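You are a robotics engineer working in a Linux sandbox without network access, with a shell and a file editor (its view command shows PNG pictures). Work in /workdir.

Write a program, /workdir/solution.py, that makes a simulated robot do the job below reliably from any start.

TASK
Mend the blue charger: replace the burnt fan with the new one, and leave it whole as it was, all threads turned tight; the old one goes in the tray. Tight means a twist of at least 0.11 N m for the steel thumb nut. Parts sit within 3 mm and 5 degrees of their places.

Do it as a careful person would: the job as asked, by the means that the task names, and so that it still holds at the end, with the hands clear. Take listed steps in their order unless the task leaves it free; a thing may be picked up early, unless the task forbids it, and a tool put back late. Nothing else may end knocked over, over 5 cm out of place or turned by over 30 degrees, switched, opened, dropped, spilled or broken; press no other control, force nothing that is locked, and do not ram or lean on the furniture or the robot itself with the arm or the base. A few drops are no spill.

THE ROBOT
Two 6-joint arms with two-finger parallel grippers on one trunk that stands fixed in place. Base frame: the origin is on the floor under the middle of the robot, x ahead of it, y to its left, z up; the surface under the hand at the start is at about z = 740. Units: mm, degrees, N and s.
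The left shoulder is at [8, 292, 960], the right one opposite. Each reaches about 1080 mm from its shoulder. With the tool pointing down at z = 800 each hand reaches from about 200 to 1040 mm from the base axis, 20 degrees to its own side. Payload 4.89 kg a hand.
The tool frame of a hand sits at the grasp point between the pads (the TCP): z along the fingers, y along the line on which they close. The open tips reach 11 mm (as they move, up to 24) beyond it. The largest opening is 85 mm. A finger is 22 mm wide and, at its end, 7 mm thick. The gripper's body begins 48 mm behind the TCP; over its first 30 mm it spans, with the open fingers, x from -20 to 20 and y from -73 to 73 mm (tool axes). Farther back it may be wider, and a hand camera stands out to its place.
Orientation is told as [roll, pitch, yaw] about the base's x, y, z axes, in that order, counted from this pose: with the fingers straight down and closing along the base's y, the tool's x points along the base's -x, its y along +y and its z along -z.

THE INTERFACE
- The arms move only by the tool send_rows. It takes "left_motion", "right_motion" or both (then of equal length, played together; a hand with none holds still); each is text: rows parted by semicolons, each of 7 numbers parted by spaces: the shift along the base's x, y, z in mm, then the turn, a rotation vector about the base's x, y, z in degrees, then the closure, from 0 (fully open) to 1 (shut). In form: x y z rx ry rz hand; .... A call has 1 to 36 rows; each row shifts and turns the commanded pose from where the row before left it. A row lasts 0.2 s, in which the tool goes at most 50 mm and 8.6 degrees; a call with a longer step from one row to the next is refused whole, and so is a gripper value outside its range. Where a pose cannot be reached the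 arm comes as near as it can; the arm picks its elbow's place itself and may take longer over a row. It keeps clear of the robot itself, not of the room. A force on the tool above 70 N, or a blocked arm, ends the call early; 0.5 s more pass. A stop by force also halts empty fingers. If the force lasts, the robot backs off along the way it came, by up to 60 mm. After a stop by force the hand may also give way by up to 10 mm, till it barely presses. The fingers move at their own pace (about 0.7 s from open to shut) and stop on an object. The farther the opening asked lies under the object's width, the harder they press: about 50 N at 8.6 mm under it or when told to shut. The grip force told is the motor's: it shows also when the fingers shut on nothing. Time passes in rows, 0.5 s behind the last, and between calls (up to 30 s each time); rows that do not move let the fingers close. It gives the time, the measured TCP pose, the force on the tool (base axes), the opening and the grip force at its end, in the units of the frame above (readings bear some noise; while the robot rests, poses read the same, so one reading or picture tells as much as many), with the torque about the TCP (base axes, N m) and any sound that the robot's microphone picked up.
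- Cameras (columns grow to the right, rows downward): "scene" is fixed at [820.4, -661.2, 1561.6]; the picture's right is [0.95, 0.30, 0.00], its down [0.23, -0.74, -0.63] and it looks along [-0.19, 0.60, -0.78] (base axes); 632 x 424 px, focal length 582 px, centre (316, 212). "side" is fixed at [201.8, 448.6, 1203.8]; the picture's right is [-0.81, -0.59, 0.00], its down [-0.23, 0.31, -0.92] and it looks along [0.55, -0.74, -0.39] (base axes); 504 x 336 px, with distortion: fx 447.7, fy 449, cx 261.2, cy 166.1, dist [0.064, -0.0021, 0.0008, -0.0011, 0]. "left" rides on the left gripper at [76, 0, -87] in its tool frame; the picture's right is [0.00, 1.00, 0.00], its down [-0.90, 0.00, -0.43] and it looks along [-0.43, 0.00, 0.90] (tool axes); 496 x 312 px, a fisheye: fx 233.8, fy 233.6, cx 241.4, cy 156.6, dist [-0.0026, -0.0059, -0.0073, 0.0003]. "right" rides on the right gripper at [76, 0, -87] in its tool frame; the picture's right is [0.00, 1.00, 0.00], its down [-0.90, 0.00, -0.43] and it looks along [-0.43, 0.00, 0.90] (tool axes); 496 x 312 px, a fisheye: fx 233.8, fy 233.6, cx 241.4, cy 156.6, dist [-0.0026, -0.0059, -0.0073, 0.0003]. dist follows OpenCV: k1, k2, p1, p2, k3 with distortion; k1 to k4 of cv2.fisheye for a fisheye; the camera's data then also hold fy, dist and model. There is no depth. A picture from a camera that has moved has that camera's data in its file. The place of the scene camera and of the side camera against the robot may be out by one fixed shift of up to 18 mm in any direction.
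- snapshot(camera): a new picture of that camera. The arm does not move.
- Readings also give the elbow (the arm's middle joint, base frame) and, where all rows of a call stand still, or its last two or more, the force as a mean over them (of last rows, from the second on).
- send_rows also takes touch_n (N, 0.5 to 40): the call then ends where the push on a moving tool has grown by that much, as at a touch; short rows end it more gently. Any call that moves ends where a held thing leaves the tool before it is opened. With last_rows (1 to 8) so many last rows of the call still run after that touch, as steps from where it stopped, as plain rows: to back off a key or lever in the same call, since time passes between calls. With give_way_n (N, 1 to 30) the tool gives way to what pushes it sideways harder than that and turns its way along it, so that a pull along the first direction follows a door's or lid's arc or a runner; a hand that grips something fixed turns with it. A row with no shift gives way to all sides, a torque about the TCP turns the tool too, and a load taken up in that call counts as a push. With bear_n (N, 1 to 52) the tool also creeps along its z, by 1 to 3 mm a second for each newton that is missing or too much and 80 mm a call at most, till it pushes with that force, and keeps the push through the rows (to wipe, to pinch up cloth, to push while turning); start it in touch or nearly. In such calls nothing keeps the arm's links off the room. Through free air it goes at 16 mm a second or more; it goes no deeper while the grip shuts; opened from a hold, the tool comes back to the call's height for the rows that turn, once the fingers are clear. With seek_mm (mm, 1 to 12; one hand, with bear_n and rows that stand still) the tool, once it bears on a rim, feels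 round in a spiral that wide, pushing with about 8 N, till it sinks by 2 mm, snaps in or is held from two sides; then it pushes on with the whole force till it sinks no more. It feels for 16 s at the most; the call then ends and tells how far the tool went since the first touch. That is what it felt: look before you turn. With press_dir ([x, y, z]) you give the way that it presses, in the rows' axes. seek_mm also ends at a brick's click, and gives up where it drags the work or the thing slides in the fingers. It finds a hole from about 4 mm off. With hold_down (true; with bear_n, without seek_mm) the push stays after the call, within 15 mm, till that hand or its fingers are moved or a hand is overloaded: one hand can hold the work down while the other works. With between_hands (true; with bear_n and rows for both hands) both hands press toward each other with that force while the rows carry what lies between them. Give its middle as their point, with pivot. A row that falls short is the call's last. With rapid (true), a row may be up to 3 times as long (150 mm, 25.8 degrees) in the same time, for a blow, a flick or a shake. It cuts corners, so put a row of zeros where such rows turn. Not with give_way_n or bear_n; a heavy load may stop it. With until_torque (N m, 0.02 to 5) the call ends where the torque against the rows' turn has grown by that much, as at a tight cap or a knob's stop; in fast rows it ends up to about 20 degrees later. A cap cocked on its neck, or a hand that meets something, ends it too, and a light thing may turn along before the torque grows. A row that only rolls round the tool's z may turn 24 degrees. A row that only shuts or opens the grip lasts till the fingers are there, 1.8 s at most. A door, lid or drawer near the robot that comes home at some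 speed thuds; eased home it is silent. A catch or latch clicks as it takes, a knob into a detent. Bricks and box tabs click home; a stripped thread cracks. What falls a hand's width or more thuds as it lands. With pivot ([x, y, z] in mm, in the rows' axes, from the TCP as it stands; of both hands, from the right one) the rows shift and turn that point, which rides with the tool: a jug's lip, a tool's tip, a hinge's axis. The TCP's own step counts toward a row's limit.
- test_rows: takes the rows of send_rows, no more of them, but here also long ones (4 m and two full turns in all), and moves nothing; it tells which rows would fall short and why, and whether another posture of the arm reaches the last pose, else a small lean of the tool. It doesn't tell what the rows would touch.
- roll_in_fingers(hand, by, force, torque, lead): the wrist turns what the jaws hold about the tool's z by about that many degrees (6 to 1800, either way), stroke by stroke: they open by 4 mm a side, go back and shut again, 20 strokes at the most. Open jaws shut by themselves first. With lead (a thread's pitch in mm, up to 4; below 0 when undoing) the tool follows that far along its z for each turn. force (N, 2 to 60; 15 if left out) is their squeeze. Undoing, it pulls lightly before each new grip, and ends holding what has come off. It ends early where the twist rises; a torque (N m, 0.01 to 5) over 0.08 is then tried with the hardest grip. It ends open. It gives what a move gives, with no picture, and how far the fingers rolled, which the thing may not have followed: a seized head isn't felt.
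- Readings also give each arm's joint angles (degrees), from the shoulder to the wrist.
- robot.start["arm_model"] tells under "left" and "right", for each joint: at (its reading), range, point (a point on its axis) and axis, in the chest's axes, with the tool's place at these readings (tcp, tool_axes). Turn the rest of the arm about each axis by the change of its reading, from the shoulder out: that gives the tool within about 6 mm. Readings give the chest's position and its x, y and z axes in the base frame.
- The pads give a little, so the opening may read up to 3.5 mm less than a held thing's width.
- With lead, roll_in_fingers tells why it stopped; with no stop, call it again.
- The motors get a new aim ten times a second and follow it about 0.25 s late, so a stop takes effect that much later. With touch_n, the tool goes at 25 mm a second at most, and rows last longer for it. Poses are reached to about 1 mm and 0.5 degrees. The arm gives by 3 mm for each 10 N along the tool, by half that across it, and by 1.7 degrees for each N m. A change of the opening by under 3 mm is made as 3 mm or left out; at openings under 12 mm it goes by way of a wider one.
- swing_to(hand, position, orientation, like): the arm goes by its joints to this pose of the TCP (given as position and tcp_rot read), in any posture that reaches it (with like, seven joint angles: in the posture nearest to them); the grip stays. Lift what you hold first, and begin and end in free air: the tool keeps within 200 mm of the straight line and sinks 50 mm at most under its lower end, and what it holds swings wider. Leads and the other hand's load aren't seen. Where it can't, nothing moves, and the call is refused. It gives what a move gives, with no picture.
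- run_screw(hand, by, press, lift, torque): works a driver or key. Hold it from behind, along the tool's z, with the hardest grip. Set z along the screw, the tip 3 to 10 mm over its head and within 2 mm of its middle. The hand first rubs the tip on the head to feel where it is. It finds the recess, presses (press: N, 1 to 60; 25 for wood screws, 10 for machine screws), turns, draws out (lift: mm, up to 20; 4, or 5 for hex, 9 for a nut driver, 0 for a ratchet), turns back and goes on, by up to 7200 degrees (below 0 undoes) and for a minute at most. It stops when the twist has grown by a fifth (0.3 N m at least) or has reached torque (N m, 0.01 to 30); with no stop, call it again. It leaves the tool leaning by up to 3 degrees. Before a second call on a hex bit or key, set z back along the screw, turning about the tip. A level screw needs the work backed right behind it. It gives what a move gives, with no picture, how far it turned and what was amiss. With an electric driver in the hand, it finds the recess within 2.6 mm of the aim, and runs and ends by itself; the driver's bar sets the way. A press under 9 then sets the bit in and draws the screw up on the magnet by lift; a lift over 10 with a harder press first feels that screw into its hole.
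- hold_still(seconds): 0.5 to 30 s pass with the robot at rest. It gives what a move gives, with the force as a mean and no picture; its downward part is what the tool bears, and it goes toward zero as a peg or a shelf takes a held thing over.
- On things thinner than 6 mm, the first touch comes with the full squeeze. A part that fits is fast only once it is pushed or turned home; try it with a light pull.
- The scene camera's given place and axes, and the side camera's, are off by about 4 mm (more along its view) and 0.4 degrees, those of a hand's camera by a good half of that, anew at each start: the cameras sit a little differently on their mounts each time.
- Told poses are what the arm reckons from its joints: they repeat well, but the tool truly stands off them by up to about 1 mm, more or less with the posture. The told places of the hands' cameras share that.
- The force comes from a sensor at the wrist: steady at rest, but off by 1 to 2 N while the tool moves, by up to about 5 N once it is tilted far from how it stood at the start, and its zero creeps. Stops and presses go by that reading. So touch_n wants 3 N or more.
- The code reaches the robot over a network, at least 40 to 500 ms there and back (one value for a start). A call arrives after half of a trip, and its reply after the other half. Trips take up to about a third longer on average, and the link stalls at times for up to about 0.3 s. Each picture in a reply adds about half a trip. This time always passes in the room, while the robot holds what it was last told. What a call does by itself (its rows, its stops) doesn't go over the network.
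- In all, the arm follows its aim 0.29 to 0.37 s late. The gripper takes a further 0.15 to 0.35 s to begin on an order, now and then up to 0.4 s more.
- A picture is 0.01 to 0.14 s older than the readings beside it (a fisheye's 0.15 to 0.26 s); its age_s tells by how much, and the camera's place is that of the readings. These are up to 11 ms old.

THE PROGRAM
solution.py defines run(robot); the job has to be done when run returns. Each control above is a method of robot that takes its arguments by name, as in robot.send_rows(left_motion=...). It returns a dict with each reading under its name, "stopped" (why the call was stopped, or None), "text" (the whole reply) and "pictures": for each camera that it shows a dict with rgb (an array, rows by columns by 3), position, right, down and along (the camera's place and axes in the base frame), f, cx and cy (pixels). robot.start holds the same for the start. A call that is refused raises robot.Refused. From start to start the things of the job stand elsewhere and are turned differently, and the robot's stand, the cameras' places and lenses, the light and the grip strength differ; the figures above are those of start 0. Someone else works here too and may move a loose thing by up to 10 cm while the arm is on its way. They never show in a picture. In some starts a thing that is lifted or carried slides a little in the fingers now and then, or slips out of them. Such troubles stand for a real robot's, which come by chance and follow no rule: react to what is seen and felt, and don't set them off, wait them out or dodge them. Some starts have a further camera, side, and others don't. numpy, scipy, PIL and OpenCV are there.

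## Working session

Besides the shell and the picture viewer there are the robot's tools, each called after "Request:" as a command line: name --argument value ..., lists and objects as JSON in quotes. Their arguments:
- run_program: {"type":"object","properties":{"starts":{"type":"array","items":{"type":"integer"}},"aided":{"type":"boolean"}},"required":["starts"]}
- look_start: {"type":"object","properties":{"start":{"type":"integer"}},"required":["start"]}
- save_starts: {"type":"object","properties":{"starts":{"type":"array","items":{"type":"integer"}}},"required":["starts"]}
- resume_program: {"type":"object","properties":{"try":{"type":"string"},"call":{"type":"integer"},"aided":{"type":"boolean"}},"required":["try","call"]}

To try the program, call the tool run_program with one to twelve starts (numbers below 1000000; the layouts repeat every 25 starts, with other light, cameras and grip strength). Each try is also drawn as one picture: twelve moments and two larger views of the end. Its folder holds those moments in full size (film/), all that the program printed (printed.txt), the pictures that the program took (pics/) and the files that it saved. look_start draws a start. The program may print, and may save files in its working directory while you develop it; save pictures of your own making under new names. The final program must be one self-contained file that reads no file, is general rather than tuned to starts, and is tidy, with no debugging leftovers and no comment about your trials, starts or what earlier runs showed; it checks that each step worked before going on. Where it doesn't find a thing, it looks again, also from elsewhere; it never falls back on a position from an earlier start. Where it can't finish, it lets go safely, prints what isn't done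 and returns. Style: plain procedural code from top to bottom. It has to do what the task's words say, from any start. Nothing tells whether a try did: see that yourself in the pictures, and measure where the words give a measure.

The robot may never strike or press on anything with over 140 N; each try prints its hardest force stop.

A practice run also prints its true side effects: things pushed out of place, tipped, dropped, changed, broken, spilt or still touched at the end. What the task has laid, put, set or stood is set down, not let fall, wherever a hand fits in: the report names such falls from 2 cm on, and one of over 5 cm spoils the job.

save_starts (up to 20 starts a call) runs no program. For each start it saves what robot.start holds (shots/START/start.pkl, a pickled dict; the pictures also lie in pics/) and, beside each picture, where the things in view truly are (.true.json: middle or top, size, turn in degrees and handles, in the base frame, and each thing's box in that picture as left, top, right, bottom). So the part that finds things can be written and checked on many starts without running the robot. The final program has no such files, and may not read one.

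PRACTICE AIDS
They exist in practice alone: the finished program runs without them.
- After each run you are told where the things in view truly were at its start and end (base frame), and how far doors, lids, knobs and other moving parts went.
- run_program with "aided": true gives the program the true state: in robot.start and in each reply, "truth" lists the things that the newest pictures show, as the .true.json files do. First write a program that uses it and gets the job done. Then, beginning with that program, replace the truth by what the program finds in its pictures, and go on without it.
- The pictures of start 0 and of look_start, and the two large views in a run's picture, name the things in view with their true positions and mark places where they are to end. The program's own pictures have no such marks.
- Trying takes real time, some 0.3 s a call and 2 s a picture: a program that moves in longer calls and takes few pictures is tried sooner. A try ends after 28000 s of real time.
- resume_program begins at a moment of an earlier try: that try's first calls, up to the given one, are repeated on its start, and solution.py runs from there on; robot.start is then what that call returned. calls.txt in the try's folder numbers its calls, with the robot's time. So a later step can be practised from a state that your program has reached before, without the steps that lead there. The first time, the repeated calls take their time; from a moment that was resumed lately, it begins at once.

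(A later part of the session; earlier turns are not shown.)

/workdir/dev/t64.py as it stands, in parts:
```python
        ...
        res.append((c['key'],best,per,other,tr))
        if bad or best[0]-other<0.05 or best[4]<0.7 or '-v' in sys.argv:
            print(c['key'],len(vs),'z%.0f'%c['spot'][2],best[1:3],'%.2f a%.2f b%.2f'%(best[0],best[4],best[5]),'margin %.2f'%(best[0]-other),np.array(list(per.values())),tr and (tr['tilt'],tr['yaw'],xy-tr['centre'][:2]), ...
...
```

View /workdir/v/a.png

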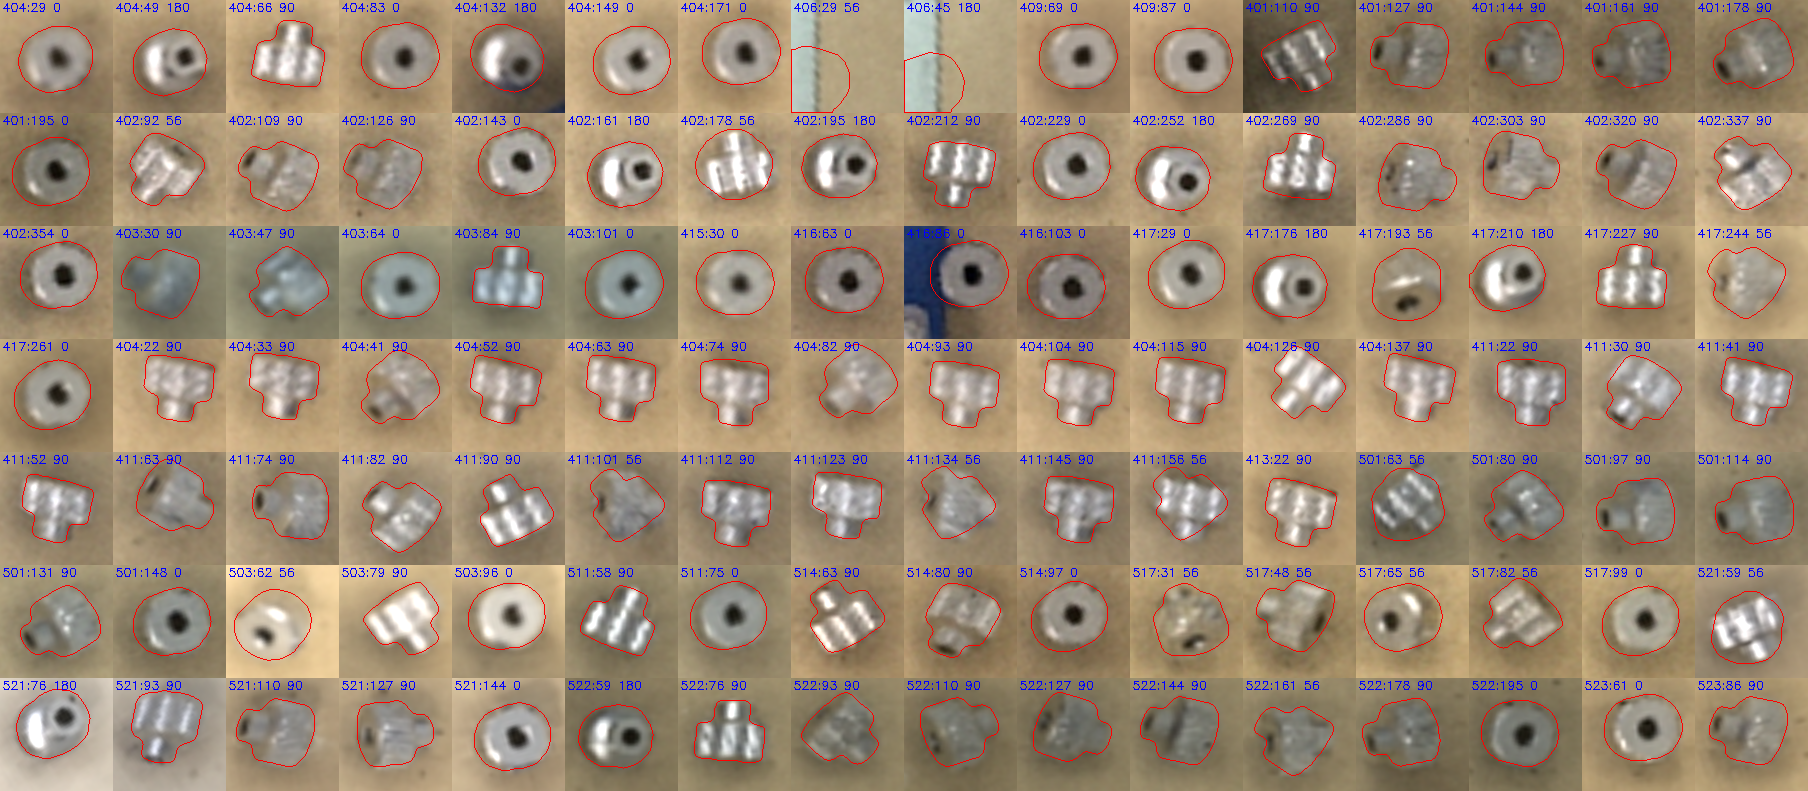

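```bash
cd /workdir/dev; sed -i 's/best\[0\]-other<0.05/best[0]-other<0.025/' t64.py; (python3 t64.py 0.0 > /tmp/o0.txt &  python3 t64.py 0.08 > /tmp/o1.txt; wait); cat /tmp/o0.txt; echo; cat /tmp/o1.txt
```

```text
404:49 8 z742 (56, 264) 0.92 a0.92 b-0.13 margin 0.00 [0.88 0.92 0.91 0.91] (180, 158.0, array([0.2 , 0.95])) BAD 1.1s
404:66 8 z742 (90, 102) 0.91 a0.91 b0.06 margin 0.02 [0.86 0.87 0.91 0.79] (90, 10.0, array([ 0.4 , -1.95]))  1.1s
404:132 6 z742 (56, 72) 0.82 a0.82 b-0.09 margin 0.01 [0.76 0.82 0.8  0.77] (180, -122.0, array([-0.1, -2.2])) BAD 1.2s
406:29 8 z742 (56, 186) 0.38 a0.38 b-0.04 margin 0.02 [0.25 0.38 0.35 0.33] None  1.8s
406:45 8 z742 (180, 0) 0.46 a0.46 b-0.08 margin 0.04 [0.35 0.42 0.42 0.46] None  1.8s
401:127 8 z742 (90, 6) 0.90 a0.90 b0.18 margin 0.02 [0.87 0.87 0.9  0.78] (90, -81.0, array([-0.5,  0.1]))  1.6s
401:144 8 z742 (90, 348) 0.91 a0.91 b0.14 margin 0.02 [0.88 0.88 0.91 0.81] (90, -97.0, array([-0.6 ,  0.35]))  1.1s
401:161 8 z742 (90, 348) 0.91 a0.91 b0.14 margin 0.02 [0.87 0.88 0.91 0.8 ] (90, -104.0, array([-0.15, -0.15]))  1.1s
401:178 8 z742 (90, 336) 0.92 a0.92 b0.14 margin 0.02 [0.88 0.89 0.92 0.8 ] (90, -115.0, array([-0.4 ,  0.25]))  1.2s
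402:109 8 z742 (90, 24) 0.89 a0.89 b0.15 margin 0.02 [0.86 0.86 0.89 0.77] (90, 115.0, array([-0.9, -1. ]))  1.2s
402:126 8 z742 (90, 24) 0.91 a0.91 b0.13 margin 0.02 [0.87 0.87 0.91 0.78] (90, 113.0, array([-0.65, -0.9 ]))  1.1s
402:161 8 z742 (56, 132) 0.92 a0.92 b-0.09 margin 0.00 [0.88 0.92 0.91 0.91] (180, 72.0, array([ 0.95, -2.1 ])) BAD 1.1s
402:178 8 z742 (90, 84) 0.91 a0.91 b0.05 margin 0.02 [0.87 0.87 0.91 0.78] (90, -8.0, array([-0.25, -1.45]))  1.2s
402:195 8 z742 (56, 36) 0.92 a0.92 b-0.11 margin 0.00 [0.88 0.92 0.91 0.91] (180, -115.0, array([-2.05, -2.  ])) BAD 1.8s
402:212 8 z742 (90, 282) 0.92 a0.92 b0.02 margin 0.02 [0.87 0.88 0.92 0.79] (90, -169.0, array([-0.65, -0.05]))  1.7s
402:252 8 z742 (56, 42) 0.90 a0.90 b-0.07 margin 0.00 [0.87 0.9  0.9  0.9 ] (180, 104.0, array([-1.8, -1.7])) BAD 1.7s
402:286 8 z742 (90, 198) 0.91 a0.91 b0.13 margin 0.02 [0.87 0.88 0.91 0.79] (90, -73.0, array([ 0.1, -0.9]))  1.3s
402:303 8 z742 (90, 198) 0.90 a0.90 b0.10 margin 0.02 [0.86 0.87 0.9  0.79] (90, -73.0, array([ 0.6, -0.6]))  1.5s
402:320 8 z742 (90, 24) 0.90 a0.90 b0.11 margin 0.02 [0.86 0.87 0.9  0.78] (90, 113.0, array([-0.4 , -0.95]))  1.4s
402:337 8 z742 (90, 48) 0.90 a0.90 b0.12 margin 0.02 [0.86 0.86 0.9  0.77] (90, 137.0, array([ 0. , -1.1]))  1.6s
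403:30 8 z742 (90, 18) 0.91 a0.91 b0.11 margin 0.01 [0.87 0.88 0.91 0.79] (90, -73.0, array([0.05, 0.  ]))  1.7s
403:47 8 z742 (90, 324) 0.90 a0.90 b0.12 margin 0.01 [0.87 0.87 0.9  0.79] (90, -128.0, array([-0.8 ,  0.05]))  1.7s
403:84 8 z742 (90, 96) 0.91 a0.91 b0.11 margin 0.02 [0.87 0.88 0.91 0.78] (90, 7.0, array([-0.4 , -0.35]))  1.3s
417:176 8 z742 (180, 0) 0.92 a0.92 b0.95 margin 0.01 [0.86 0.91 0.9  0.92] (180, -117.0, array([-0.15, -0.05]))  1.4s
417:193 8 z742 (56, 108) 0.85 a0.85 b0.37 margin 0.00 [0.81 0.85 0.84 0.79] (56, 127.0, array([ 0.9 , -1.35]))  1.2s
417:210 8 z742 (56, 90) 0.92 a0.92 b-0.14 margin 0.00 [0.88 0.92 0.91 0.91] (180, 88.0, array([-0.2 , -1.75])) BAD 1.1s
417:227 8 z742 (90, 96) 0.90 a0.90 b0.06 margin 0.02 [0.86 0.86 0.9  0.77] (90, 6.0, array([-0.35, -0.7 ]))  1.2s
417:244 8 z742 (90, 180) 0.91 a0.91 b0.06 margin 0.02 [0.87 0.88 0.91 0.79] (90, 90.0, array([ 0.1 , -0.05]))  1.6s
404:22 8 z742 (90, 276) 0.90 a0.90 b0.08 margin 0.02 [0.85 0.87 0.9  0.78] (90, 9.0, array([ 0.65, -0.3 ]))  1.4s
404:33 8 z742 (90, 276) 0.90 a0.90 b0.08 margin 0.02 [0.85 0.86 0.9  0.77] (90, 8.0, array([ 0.3, -0.9]))  1.2s
404:41 8 z742 (90, 318) 0.90 a0.90 b0.10 margin 0.02 [0.86 0.87 0.9  0.79] (90, 49.0, array([ 0.2 , -0.75]))  1.2s
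404:52 8 z742 (90, 282) 0.90 a0.90 b0.07 margin 0.02 [0.85 0.86 0.9  0.78] (90, -172.0, array([-0.2, -0.2]))  1.2s
404:74 8 z742 (90, 276) 0.90 a0.90 b0.11 margin 0.02 [0.85 0.86 0.9  0.77] (90, 7.0, array([ 0.05, -0.7 ]))  1.7s
404:82 8 z742 (90, 318) 0.92 a0.92 b0.06 margin 0.02 [0.87 0.88 0.92 0.8 ] (90, 47.0, array([ 0.05, -1.5 ]))  1.7s
404:93 8 z742 (90, 276) 0.91 a0.91 b0.09 margin 0.02 [0.86 0.87 0.91 0.79] (90, -172.0, array([-0.2 , -0.55]))  1.7s
404:104 8 z742 (90, 276) 0.90 a0.90 b0.09 margin 0.02 [0.85 0.86 0.9  0.78] (90, -172.0, array([ 0.5, -0.4]))  1.7s
404:126 8 z742 (90, 312) 0.91 a0.91 b0.07 margin 0.02 [0.85 0.87 0.91 0.8 ] (90, -139.0, array([-0.3 , -1.05]))  1.3s
404:137 8 z742 (90, 276) 0.91 a0.91 b0.03 margin 0.02 [0.86 0.87 0.91 0.79] (90, -172.0, array([ 0.5 , -0.85]))  1.1s
411:22 8 z742 (90, 276) 0.91 a0.91 b0.09 margin 0.02 [0.87 0.87 0.91 0.78] (90, 6.0, array([-0.1, -0.4]))  1.2s
411:30 8 z742 (90, 306) 0.91 a0.91 b0.11 margin 0.02 [0.87 0.88 0.91 0.8 ] (90, 38.0, array([-0.05,  0.1 ]))  1.2s
411:41 8 z742 (90, 276) 0.91 a0.91 b0.03 margin 0.02 [0.87 0.87 0.91 0.79] (90, -173.0, array([ 0.7, -0.1]))  1.2s
411:52 8 z742 (90, 282) 0.91 a0.91 b0.07 margin 0.02 [0.86 0.88 0.91 0.8 ] (90, 8.0, array([-0.5,  0.2]))  1.1s
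411:63 8 z742 (90, 210) 0.91 a0.91 b0.09 margin 0.02 [0.86 0.88 0.91 0.8 ] (90, 121.0, array([ 0.85, -0.75]))  1.2s
411:74 8 z742 (90, 12) 0.90 a0.90 b0.15 margin 0.02 [0.86 0.86 0.9  0.78] (90, -82.0, array([ 0.5 , -0.35]))  1.2s
411:82 8 z742 (90, 42) 0.91 a0.91 b0.14 margin 0.02 [0.87 0.88 0.91 0.81] (90, -52.0, array([-0.5 , -0.15]))  1.2s
411:90 8 z742 (90, 60) 0.91 a0.91 b0.14 margin 0.02 [0.87 0.88 0.91 0.8 ] (90, -30.0, array([-0.6, -0.3]))  1.2s
411:101 8 z742 (90, 186) 0.91 a0.91 b0.07 margin 0.02 [0.87 0.88 0.91 0.8 ] (90, -84.0, array([0.9, 0.1]))  1.2s
411:112 8 z742 (90, 276) 0.92 a0.92 b0.09 margin 0.02 [0.86 0.88 0.92 0.8 ] (90, -172.0, array([0. , 0.3]))  1.1s
411:123 8 z742 (90, 276) 0.91 a0.91 b0.11 margin 0.02 [0.87 0.88 0.91 0.8 ] (90, 8.0, array([ 0.2, -0.3]))  1.1s
411:134 8 z742 (90, 192) 0.92 a0.92 b0.08 margin 0.02 [0.87 0.88 0.92 0.8 ] (90, 99.0, array([ 0.7, -0.3]))  1.1s
411:145 8 z742 (90, 276) 0.91 a0.91 b0.11 margin 0.02 [0.85 0.87 0.91 0.79] (90, -171.0, array([ 0.15, -0.3 ]))  1.1s
413:22 8 z742 (90, 282) 0.90 a0.90 b0.04 margin 0.02 [0.86 0.86 0.9  0.78] (90, -169.0, array([-0.85,  0.1 ]))  1.2s
501:63 8 z742 (90, 222) 0.91 a0.91 b0.07 margin 0.02 [0.88 0.88 0.91 0.79] None  1.5s
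501:80 8 z742 (90, 324) 0.90 a0.90 b0.15 margin 0.01 [0.87 0.87 0.9  0.79] None  1.6s
501:97 8 z742 (90, 348) 0.90 a0.90 b0.15 margin 0.02 [0.87 0.87 0.9  0.79] None  1.4s
501:114 8 z742 (90, 348) 0.91 a0.91 b0.13 margin 0.02 [0.88 0.89 0.91 0.81] None  1.2s
501:131 8 z742 (90, 336) 0.90 a0.90 b0.15 margin 0.02 [0.87 0.88 0.9  0.8 ] None  1.5s
503:79 8 z742 (90, 234) 0.91 a0.91 b0.07 margin 0.02 [0.87 0.88 0.91 0.78] None  1.5s
514:63 8 z742 (90, 54) 0.90 a0.90 b0.13 margin 0.02 [0.86 0.87 0.9  0.78] None  1.5s
514:80 8 z742 (90, 300) 0.91 a0.91 b0.15 margin 0.02 [0.87 0.88 0.91 0.79] None  1.5s
517:31 8 z742 (56, 84) 0.89 a0.89 b0.47 margin 0.02 [0.82 0.89 0.85 0.84] None  1.2s
517:48 8 z742 (56, 30) 0.90 a0.90 b0.42 margin 0.02 [0.83 0.9  0.87 0.84] None  1.2s
517:65 8 z742 (56, 168) 0.91 a0.91 b0.40 margin 0.02 [0.85 0.91 0.88 0.87] None  1.2s
517:82 8 z742 (56, 312) 0.85 a0.85 b0.38 margin 0.01 [0.81 0.85 0.84 0.81] None  1.2s
521:59 8 z742 (90, 240) 0.91 a0.91 b0.11 margin 0.01 [0.88 0.88 0.91 0.79] None  1.2s
521:93 8 z742 (90, 282) 0.87 a0.87 b0.09 margin 0.02 [0.81 0.84 0.87 0.79] None  1.1s
521:110 8 z742 (90, 12) 0.92 a0.92 b0.15 margin 0.02 [0.87 0.89 0.92 0.8 ] None  1.1s
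522:59 8 z742 (180, 0) 0.92 a0.92 b0.92 margin 0.01 [0.87 0.91 0.9  0.92] None  1.1s
522:76 8 z742 (90, 96) 0.91 a0.91 b0.11 margin 0.02 [0.87 0.88 0.91 0.79] None  1.1s
522:93 8 z742 (90, 222) 0.92 a0.92 b0.11 margin 0.02 [0.88 0.89 0.92 0.8 ] None  1.1s
522:127 8 z742 (90, 198) 0.92 a0.92 b0.09 margin 0.02 [0.88 0.89 0.92 0.81] None  1.1s
522:144 8 z742 (90, 12) 0.90 a0.90 b0.12 margin 0.01 [0.86 0.88 0.9  0.8 ] None  1.1s
522:161 8 z742 (90, 174) 0.92 a0.92 b0.07 margin 0.02 [0.87 0.89 0.92 0.81] None  1.2s
522:178 8 z742 (90, 348) 0.88 a0.88 b0.11 margin 0.02 [0.84 0.84 0.88 0.76] None  1.1s
523:86 8 z742 (90, 12) 0.91 a0.91 b0.15 margin 0.02 [0.87 0.88 0.91 0.79] None  1.1s
pos err [0.78 1.59 2.86] margins [0.   0.01 0.02]

404:66 8 z742 (90, 102) 0.91 a0.91 b0.06 margin 0.02 [0.85 0.88 0.91 0.78] (90, 10.0, array([ 0.4 , -1.95]))  1.1s
404:132 6 z742 (180, 0) 0.83 a0.77 b0.79 margin 0.01 [0.82 0.82 0.8  0.83] (180, -122.0, array([ 0.4, -0.7]))  0.8s
406:29 8 z742 (56, 186) 0.38 a0.38 b-0.02 margin 0.02 [0.23 0.38 0.35 0.31] None  1.5s
406:45 8 z742 (180, 0) 0.45 a0.45 b-0.00 margin 0.03 [0.35 0.42 0.41 0.45] None  1.4s
402:178 8 z742 (90, 84) 0.91 a0.91 b0.05 margin 0.02 [0.87 0.89 0.91 0.77] (90, -8.0, array([-0.25, -1.45]))  1.3s
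402:212 8 z742 (90, 282) 0.92 a0.92 b0.02 margin 0.02 [0.86 0.88 0.92 0.78] (90, -169.0, array([-0.65, -0.05]))  1.3s
403:30 8 z742 (90, 18) 0.92 a0.91 b0.11 margin 0.02 [0.85 0.88 0.92 0.77] (90, -73.0, array([0.05, 0.  ]))  1.2s
403:47 8 z742 (90, 324) 0.91 a0.90 b0.12 margin 0.02 [0.85 0.88 0.91 0.78] (90, -128.0, array([-0.8 ,  0.05]))  1.4s
403:84 8 z742 (90, 96) 0.91 a0.91 b0.11 margin 0.02 [0.87 0.89 0.91 0.77] (90, 7.0, array([-0.4 , -0.35]))  1.5s
417:193 8 z742 (56, 102) 0.88 a0.84 b0.39 margin 0.02 [0.8  0.88 0.85 0.78] (56, 127.0, array([ 0.4 , -1.35]))  1.8s
417:227 8 z742 (90, 96) 0.90 a0.90 b0.06 margin 0.02 [0.86 0.87 0.9  0.76] (90, 6.0, array([-0.35, -0.7 ]))  1.3s
417:244 8 z742 (90, 174) 0.91 a0.91 b0.07 margin 0.02 [0.86 0.88 0.91 0.78] (90, 90.0, array([ 0.1 , -0.05]))  1.6s
404:22 8 z742 (90, 276) 0.91 a0.90 b0.08 margin 0.02 [0.84 0.87 0.91 0.77] (90, 9.0, array([ 0.65, -0.3 ]))  1.6s
404:33 8 z742 (90, 276) 0.90 a0.90 b0.08 margin 0.02 [0.84 0.87 0.9  0.76] (90, 8.0, array([ 0.3, -0.9]))  1.4s
404:41 8 z742 (90, 318) 0.91 a0.90 b0.10 margin 0.02 [0.85 0.87 0.91 0.77] (90, 49.0, array([ 0.2 , -0.75]))  1.1s
404:52 8 z742 (90, 282) 0.91 a0.90 b0.07 margin 0.02 [0.84 0.87 0.91 0.77] (90, -172.0, array([-0.2, -0.2]))  1.1s
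404:74 8 z742 (90, 276) 0.90 a0.89 b0.11 margin 0.02 [0.84 0.86 0.9  0.76] (90, 7.0, array([ 0.55, -0.7 ]))  1.1s
404:82 8 z742 (90, 318) 0.92 a0.92 b0.06 margin 0.02 [0.85 0.88 0.92 0.79] (90, 47.0, array([ 0.05, -1.5 ]))  1.4s
404:126 8 z742 (90, 312) 0.92 a0.91 b0.07 margin 0.02 [0.84 0.88 0.92 0.79] (90, -139.0, array([-0.3 , -1.05]))  1.1s
404:137 8 z742 (90, 282) 0.91 a0.91 b0.05 margin 0.02 [0.85 0.87 0.91 0.78] (90, -172.0, array([ 0.  , -0.85]))  1.1s
411:30 8 z742 (90, 306) 0.92 a0.91 b0.11 margin 0.02 [0.85 0.89 0.92 0.79] (90, 38.0, array([-0.05,  0.1 ]))  1.1s
411:41 8 z742 (90, 276) 0.92 a0.91 b0.03 margin 0.02 [0.85 0.88 0.92 0.77] (90, -173.0, array([ 0.7, -0.1]))  1.1s
411:52 8 z742 (90, 282) 0.92 a0.91 b0.07 margin 0.02 [0.86 0.89 0.92 0.79] (90, 8.0, array([-0.5,  0.2]))  1.1s
411:63 8 z742 (90, 210) 0.92 a0.91 b0.12 margin 0.02 [0.84 0.89 0.92 0.79] (90, 121.0, array([ 1.35, -0.75]))  1.1s
411:101 8 z742 (90, 186) 0.92 a0.91 b0.07 margin 0.02 [0.86 0.9  0.92 0.78] (90, -84.0, array([0.9, 0.1]))  1.2s
411:123 8 z742 (90, 276) 0.92 a0.91 b0.11 margin 0.02 [0.85 0.89 0.92 0.79] (90, 8.0, array([ 0.2, -0.3]))  1.8s
411:134 8 z742 (90, 186) 0.92 a0.91 b0.10 margin 0.02 [0.86 0.9  0.92 0.79] (90, 99.0, array([ 1.2, -0.3]))  1.8s
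411:145 8 z742 (90, 276) 0.92 a0.91 b0.11 margin 0.02 [0.84 0.88 0.92 0.78] (90, -171.0, array([ 0.15, -0.3 ]))  1.8s
413:22 8 z742 (90, 282) 0.91 a0.90 b0.05 margin 0.02 [0.85 0.87 0.91 0.77] (90, -169.0, array([-1.35,  0.1 ]))  1.9s
501:63 8 z742 (90, 222) 0.91 a0.91 b0.07 margin 0.02 [0.87 0.89 0.91 0.78] None  1.8s
503:79 8 z742 (90, 234) 0.91 a0.91 b0.07 margin 0.02 [0.86 0.88 0.91 0.78] None  1.7s
521:59 8 z742 (90, 240) 0.92 a0.91 b0.11 margin 0.02 [0.87 0.9  0.92 0.78] None  1.2s
521:93 8 z742 (90, 282) 0.88 a0.87 b0.09 margin 0.02 [0.81 0.85 0.88 0.79] None  1.2s
522:127 8 z742 (90, 198) 0.93 a0.92 b0.11 margin 0.02 [0.87 0.9  0.93 0.8 ] None  1.2s
522:144 8 z742 (90, 12) 0.91 a0.90 b0.12 margin 0.02 [0.84 0.89 0.91 0.78] None  1.2s
522:161 8 z742 (90, 174) 0.93 a0.92 b0.07 margin 0.02 [0.86 0.9  0.93 0.79] None  1.2s
pos err [0.78 1.36 1.99] margins [0.01 0.02 0.03]
```

```bash
cd /workdir/dev; ls; wc -l p*.py; cat t64.py
```

```text
b_mend.py
b_old.py
b_pick.py
bak
base.py
big.pkl
c1.py
cal.pkl
chaos.py
crop.py
e1.py
e10.py
e11.py
e12.py
e13.py
e2.py
e3.py
e4.py
e5.py
e6.py
e7.py
e8.py
e9.py
ed.py
harness.py
lib.py
look.py
mk.sh
mkres.py
mount0.npy
old1
old2
p1_head.py
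p2_motion.py
p3_vision.py
p4_find.py
p4b_stray.py
p5_job.py
pr.sh
show.py
sumrun.sh
t1.py
t10.py
t11.py
t12.py
t13.py
t14.py
t15.py
t16.py
t17.py
t18.py
t19.py
t2.py
t20.py
t21.py
t22.py
t3.py
t30.py
t31.py
t32.py
t33.py
t34.py
t35.py
t36.py
t37.py
t38.py
t39.py
t4.py
t40.py
t41.py
t42.py
t43.py
t44.py
t45.py
t46.py
t47.py
t48.py
t49.py
t5.py
t50.py
t51.py
t52.py
t53.py
t54.py
t55.py
t56.py
t57.py
t58.py
t59.py
t6.py
t60.py
t61.py
t62.py
t63.py
t64.py
t7.py
t8.py
t9.py
  169 p1_head.py
  157 p2_motion.py
  271 p3_vision.py
  329 p4_find.py
  179 p4b_stray.py
  588 p5_job.py
 1693 total
from lib import *
import pickle,sys,time
W=float(sys.argv[1]) if len(sys.argv)>1 else 0.5
def nut_pose(spot, tilt, yaw):
    """The pose of a nut that rests with its middle over a spot."""
    axes = about_z(yaw) @ turn([0, tilt, 0])
    rims = np.vstack([ring(0, 0, z, r, 0, count=32)[:, :3] for z, r in ((0, 4), (6, 8), (14, 8))])
    return spot - np.r_[7 * axes[:2, 2], (rims @ axes[2]).min()], axes
CIRCLE=ring(0,0,0,1,0,count=16)[:,:3]
def sketch(view, pose, middle, solids):
    image, eye = np.zeros((57, 57), np.uint8), view['pose'][0] - middle
    for radius, *levels in solids:
        rays = place(pose, np.vstack([radius * CIRCLE + (0, 0, z) for z in levels])) - middle - eye
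        cells = 28 + 2 * (eye - rays * eye[2] / rays[:, 2:])[:, :2]
        cv2.fillConvexPoly(image, cv2.convexHull(np.int32(16 * cells)), 255, cv2.LINE_8, 4)
    return cv2.GaussianBlur(image.astype(np.float32), (0, 0), 1.5)
def fit_nut(views, spot):
    middle = spot + (0, 0, 8)
    grid = plane_grid(flat_pose(*middle, 0), 21, 0.5)
    views = [view for view in views if visible(view, grid[24:61:6, 24:61:6], charger_boxes()).mean() > 0.8]
    seen = [np.float32(tones(sample(view['soft'], project(view, grid))) - state['mat']) for view in views]
    greys = [np.clip(np.minimum(t[..., 1], 1.0 - t[..., 1]), 0, 1) for t in seen]
    out=[]
    for tilt, yaw in [(0, 0), (180, 0), *itertools.product((56, 90), range(0, 360, 6))]:
        pose, a, b = nut_pose(spot, tilt, yaw), 0, 0
        for view, t, grey in zip(views, seen, greys):
            body = sketch(view, pose, middle, ((7.9, 6, 14), (4, 0, 6)))
            z = 14 * (local(pose, view['pose'][0])[2] > 7)
            mouth = sketch(view, pose, middle, [(2.25, z)]); rim = sketch(view, pose, middle, [(4.5, z)])
            a = a + cv2.matchTemplate(grey, body, cv2.TM_CCOEFF_NORMED)
            k = rim * mouth.sum() / rim.sum() - mouth
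            b = b + np.tanh(cv2.matchTemplate(np.ascontiguousarray(t[..., 0]), k / 255 / 64, cv2.TM_CCORR) / 0.2)
        sc = (a + W * b) / len(views)
        c = np.unravel_index(sc.argmax(), sc.shape)
        out.append((float(sc[c]), tilt, yaw, (np.array(c[::-1]) - 14) / 2, a[c]/len(views), b[c]/len(views)))
    return out, views
if __name__=='__main__':
    cs=pickle.load(open('/tmp/nutcases.pkl','rb')); ims=[]; res=[]
    for c in cs:
        vs=[restore(f) for f in c['files']]
        t0=time.time(); out,vs=fit_nut(vs,c['spot']); best=max(out,key=lambda o:o[0])
        per={t:max(o[0] for o in out if o[1]==t) for t in (0,56,90,180)}
        other=max([o[0] for o in out if o[1]!=best[1] or abs(wrap(o[2]-best[2]))>40])
        xy=c['spot'][:2]+best[3]; tr=c['truth']
        bad=tr and abs(tr['tilt']-best[1])>12
        res.append((c['key'],best,per,other,tr))
        if bad or best[0]-other<0.025 or best[4]<0.7 or '-v' in sys.argv:
            print(c['key'],len(vs),'z%.0f'%c['spot'][2],best[1:3],'%.2f a%.2f b%.2f'%(best[0],best[4],best[5]),'margin %.2f'%(best[0]-other),np.array(list(per.values())),tr and (tr['tilt'],tr['yaw'],xy-tr['centre'][:2]),'BAD' if bad else '','%.1fs'%(time.time()-t0))
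        pose=nut_pose(np.r_[xy,c['spot'][2]],*best[1:3]); mid=c['spot']+(0,0,8)
        g=plane_grid(flat_pose(*mid,0),14,0.25); v=vs[len(vs)//2]
        im=np.ascontiguousarray(np.clip(sample(v['rgb'],project(v,g))[...,::-1]*1.2,0,255).astype(np.uint8))
        m=cv2.resize(sketch(v,pose,mid,((7.9,6,14),(4,0,6))),(113,113))>128
        cv2.drawContours(im,cv2.findContours(m.astype(np.uint8),cv2.RETR_EXTERNAL,cv2.CHAIN_APPROX_NONE)[0],-1,(0,0,255),1)
        cv2.putText(im,'%s %d'%(c['key'],best[1]),(2,11),0,0.4,(255,0,0),1); ims.append(im)
    sheet(ims,16)
    e=np.array([np.r_[c['spot'][:2]+r[1][3]-c['truth']['centre'][:2]] for c,r in zip(cs,res) if c['truth']])
    print('pos err',np.percentile(np.linalg.norm(e,axis=1),[50,90,100]),'margins',np.percentile([r[1][0]-r[3] for r in res],[0,10,50]))
```

```bash
cd /workdir/dev; cat p1_head.py p2_motion.py
```

```text
"""Replace the burnt fan of the blue charger, with the right arm and its hand camera.

Lengths are in mm and angles in degrees. A pose is a pair (place, axes). The frame of a
part lies in the middle of its underside, that of the charger in the middle of its top;
x points to the plug and its socket. The guard and the filter under it are carried as one
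part, the cover, unless a mishap parts them.
"""
import itertools
import math

import cv2
import numpy as np
from scipy.optimize import least_squares
from scipy.spatial.transform import Rotation

# The work.
MAT_Z = 742.0
TRAY_Z = MAT_Z + 4.0
DECK_Z = MAT_Z + 56.0
STUD_Z = DECK_Z + 51.5
STUDS = {'nut 1': (-25.0, -25.0), 'nut 2': (25.0, 25.0)}
SEAT_Z = {'old fan': DECK_Z, 'new fan': DECK_Z, 'cover': DECK_Z + 25, 'filter': DECK_Z + 25, 'guard': DECK_Z + 35,
          'nut': DECK_Z + 43}
BOXES = {
    'charger': ((-88, -54, -56), (88, 54, 0)),
    'tray': ((-52, -60, 0), (52, 60, 24)),
    'old fan': ((-30, -30, 0), (30, 30, 25)),
    'new fan': ((-30, -30, 0), (30, 30, 25)),
    'cover': ((-30, -30, 0), (30, 30, 18)),
    'filter': ((-30, -30, 0), (30, 30, 10)),
    'guard': ((-30, -30, 0), (30, 30, 8)),
    'nut': ((-8, -8, 0), (8, 8, 14)),
}
TRAY_WALLS = (((-52, -60, 0), (-48, 60, 24)), ((48, -60, 0), (52, 60, 24)),
              ((-52, -60, 0), (52, -56, 24)), ((-52, 56, 0), (52, 60, 24)))
SOCKET = (37.0, 0.0, 0.0)
PITCH = 0.8
BOARD_SLOPE = 1.5

# The robot.
FULLY_OPEN = 85.0
HAND_LENGTH = 242.0
ARM_LENGTH = 920.0
WRIST_OFFSET = 133.3
WRIST_LIMIT = 165.0
CAMERA_OFFSET = 76.0
TOOL_DOWN = np.diag([-1.0, 1.0, -1.0])
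LEFT_PARKED = (450.0, 480.0, 1080.0)
TRAVEL_Z, VIEW_Z, LOOKOUT_Z = 905.0, 915.0, 1050.0
AREA_MIDDLE, AREA_HALF, CELL = (750.0, -80.0), 450.0, 2.5

state = {}


class Failed(Exception):
    """A step could not be done."""


class Missing(Exception):
    """A thing is nowhere to be found."""


def kind(name):
    return name.rstrip(' 12')


def members(name):
    return ['filter', 'guard'] if name == 'cover' else [name]


def breadth(name):
    return 2 * BOXES[kind(name)][1][1]


def height(name):
    return BOXES[kind(name)][1][2]


def corners(name):
    return np.array(list(itertools.product(*zip(*BOXES[kind(name)]))), float)


# ---------------------------------------------------------------- geometry

def turn(rotvec):
    return Rotation.from_rotvec(np.asarray(rotvec, float), degrees=True).as_matrix()


def turn_of(axes):
    return Rotation.from_matrix(axes).as_rotvec(degrees=True)


def about_z(angle):
    return turn([0, 0, angle])


def wrap(angle, period=360.0):
    return (angle + period / 2) % period - period / 2


def flat_pose(x, y, z, yaw):
    return np.array([x, y, z], float), about_z(yaw)


def yaw_of(pose):
    return math.degrees(math.atan2(pose[1][1, 0], pose[1][0, 0]))


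def tilt_of(pose):
    return math.degrees(math.acos(np.clip(pose[1][2, 2], -1, 1)))


def place(pose, points):
    return np.asarray(points, float) @ pose[1].T + pose[0]


def local(pose, points):
    return (np.asarray(points, float) - pose[0]) @ pose[1]


def compose(a, b):
    return place(a, b[0]), a[1] @ b[1]


def relative(a, b):
    """Pose b in the frame of pose a."""
    return local(a, b[0]), a[1].T @ b[1]


def inverse(pose):
    return relative(pose, flat_pose(0, 0, 0, 0))


def nudged(pose, change):
    """A pose after a shift and a turn, both in the base's axes."""
    return pose[0] + change[:3], turn(change[3:]) @ pose[1]


def raised(pose, by):
    return pose[0] + [0, 0, by], pose[1]


def turned(pose, angle):
    return pose[0], pose[1] @ about_z(angle)


def nearest_quarter(pose, other):
    """A pose after so many quarter turns that it is most like another."""
    return max((turned(pose, angle) for angle in (0, 90, 180, 270)), key=lambda each: np.sum(each[1] * other[1]))


def pitched(pose, angle):
    return pose[0], pose[1] @ turn([0, angle, 0])


def apart(a, b):
    """The level distance between two poses."""
    return math.hypot(*(a[0] - b[0])[:2])


def outside(name, pose, points):
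    """How far points lie outside the footprint of a thing."""
    return (np.abs(local(flat_pose(*pose[0], yaw_of(pose)), points)[..., :2]) - BOXES[kind(name)][1][:2]).max(-1)


def tip_reach(width):
    """How far the finger tips stand beyond the TCP at this opening."""
    return float(np.interp(width, [0, 18, 25, 40, 60, 70, 85], [23.7, 23.6, 23.3, 21.9, 18.4, 15.8, 11.0]))


# ---------------------------------------------------------------- motion
# The hand's pose has its z upward, so that its yaw and tilt read like those of a part.
# Its camera stands on the side of -x.

def note(reply):
    """Keep the newest readings of the right hand."""
    axes = Rotation.from_euler('xyz', reply['right_tcp_rot'], degrees=True).as_matrix()
    state.update(reply=reply, hand=(np.array(reply['right_position'], float), axes), width=reply['right_grip_width'],
                 wrist=reply['right_joint angles'][-1])
    if reply.get('stopped') or 'aim' not in state:
        state['aim'] = state['hand']
    return reply


def is_gripped(name):
    return state['width'] > breadth(name) - 5


def send(robot, steps, **options):
    """Play rows of shift and turn at the opening last asked. Tells whether they were stopped."""
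    steps = np.diff(np.round(np.cumsum(steps, 0), 1), axis=0, prepend=0)
    closure = 1 - state['opening'] / FULLY_OPEN
    text = '; '.join(' '.join('%.1f' % value for value in step) + ' %.3f' % closure for step in steps)
    for step in steps:
        state['aim'] = nudged(state['aim'], step)
    stopped = bool(note(robot.send_rows(right_motion=text, **options))['stopped'])
    if state['held'] and not is_gripped(state['held']):
        raise Failed('the %s slipped out of the fingers' % state['held'])
    return stopped


def set_fingers(robot, opening):
    state['opening'] = opening
    send(robot, [np.zeros(6)])


def wrist_angle(pose):
    """The angle of the arm's last joint with the hand at this pose."""
    x, y, _ = place(pose, [0, 0, HAND_LENGTH]) - state['shoulder']
    bearing = math.atan2(y, x) - math.asin(WRIST_OFFSET / max(math.hypot(x, y), WRIST_OFFSET))
    x, y, _ = np.cross([-math.sin(bearing), math.cos(bearing), 0], pose[1][:, 2]) @ pose[1]
    return math.degrees(math.atan2(y, x))


def with_wrist(pose, angle):
    """The same pose, turned so that the arm's last joint stands at this angle."""
    return turned(pose, wrist_angle(pose) - angle)


def stretch(pose):
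    """How far from the shoulder this pose of the hand puts the wrist."""
    return np.linalg.norm(place(pose, [0, 0, HAND_LENGTH]) - state['shoulder'])


def within_reach(pose):
    """The pose itself or, where that is too far, the same with the hand leaning outward."""
    outward = pose[0] - state['shoulder']
    axis = np.array([outward[1], -outward[0], 0]) / math.hypot(outward[0], outward[1])
    for angle in np.arange(0, 35, 0.25):
        leaning = pose[0], turn(angle * axis) @ pose[1]
        if stretch(leaning) <= ARM_LENGTH:
            break
    return leaning


def path(start, goal, count):
    """So many steps from one pose to another: straight, and the way round that the wrist allows."""
    lean = np.cross(start[1][:, 2], goal[1][:, 2])
    lean *= math.degrees(math.atan2(np.linalg.norm(lean), start[1][:, 2] @ goal[1][:, 2])) / (np.linalg.norm(lean) + 1e-12)
    aim, steps = start, []
    for part in np.arange(1, count + 1) / count:
        pose = with_wrist(nudged(start, part * np.r_[goal[0] - start[0], lean]),
                          (1 - part) * wrist_angle(start) + part * wrist_angle(goal))
        steps.append(np.round(np.r_[pose[0] - aim[0], turn_of(pose[1] @ aim[1].T)], 1))
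        aim = nudged(aim, steps[-1])
    return steps


def move(robot, goal, step=45.0, rest=1, **options):
    """Go to a pose of the hand. Tells whether something stopped it on the way."""
    count = max(1, math.ceil(np.linalg.norm(goal[0] - state['aim'][0]) / step))
    while True:
        steps = path(state['aim'], goal, count)
        excess = max(np.linalg.norm(row[3:]) for row in steps) / 8.2
        if excess <= 1:
            break
        count = math.ceil(count * excess)
    steps += [np.zeros(6)] * rest
    return any(send(robot, steps[first:first + 36], **options) for first in range(0, len(steps), 36))


def go(robot, goal, **options):
    """Move through free air, and make sure of getting there."""
    goal = within_reach(goal)
    for _ in range(2):
        if move(robot, goal, **options):
            raise Failed('the hand met something on its way')
        if np.linalg.norm(goal[0] - state['hand'][0]) < 5:
            return
        state['aim'] = state['hand']
    raise Failed('the hand could not reach its aim')


def feel(robot, goal, step, force):
    """Go slowly toward a pose. Tells whether a touch came first."""
    return move(robot, within_reach(goal), step=step, touch_n=force)


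def aim_at_height(z):
    return raised(state['aim'], z - state['aim'][0][2])


def settle(robot, goal, within):
    """Correct what the arm's friction leaves over between the hand and a pose."""
    for _ in range(5):
        miss = np.r_[goal[0] - state['hand'][0], turn_of(goal[1] @ state['hand'][1].T)]
        if math.hypot(miss[0], miss[1]) <= within and np.abs(miss[3:]).max() <= 0.5:
            break
        send(robot, [0.6 * miss, np.zeros(6)])


def line_up(robot, goal):
    go(robot, goal)
    settle(robot, within_reach(goal), 0.3)


def free_height():
    """The height at which the hand, with what it holds, passes over everything."""
    return TRAVEL_Z + 35 * bool(state['astray'])


def rise(robot):
    if state['aim'][0][2] < free_height() - 3:
        go(robot, aim_at_height(free_height()), step=30, rest=0)


def travel(robot, goal):
    """Go up, across and down to a pose in free air."""
    rise(robot)
    if goal[0][2] < free_height():
        go(robot, raised(goal, free_height() - goal[0][2]), rest=0)
    go(robot, goal)


def roll(robot, angle, per_row, lead=0.0, **options):
    """Turn the hand about its own axis, along a thread of this lead. Tells whether it was stopped."""
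    count = max(1, math.ceil(abs(angle) / per_row))
    axis = state['aim'][1][:, 2]
    return send(robot, [np.r_[0, 0, lead / 360, axis] * angle / count] * count + [np.zeros(6)], **options)


def park_left_arm(robot):
    shift = np.array(LEFT_PARKED) - state['reply']['left_position']
    count = max(1, math.ceil(np.linalg.norm(shift) / 40))
    note(robot.send_rows(left_motion='; '.join(['%.1f %.1f %.1f 0 0 0 0' % tuple(shift / count)] * count)))
```

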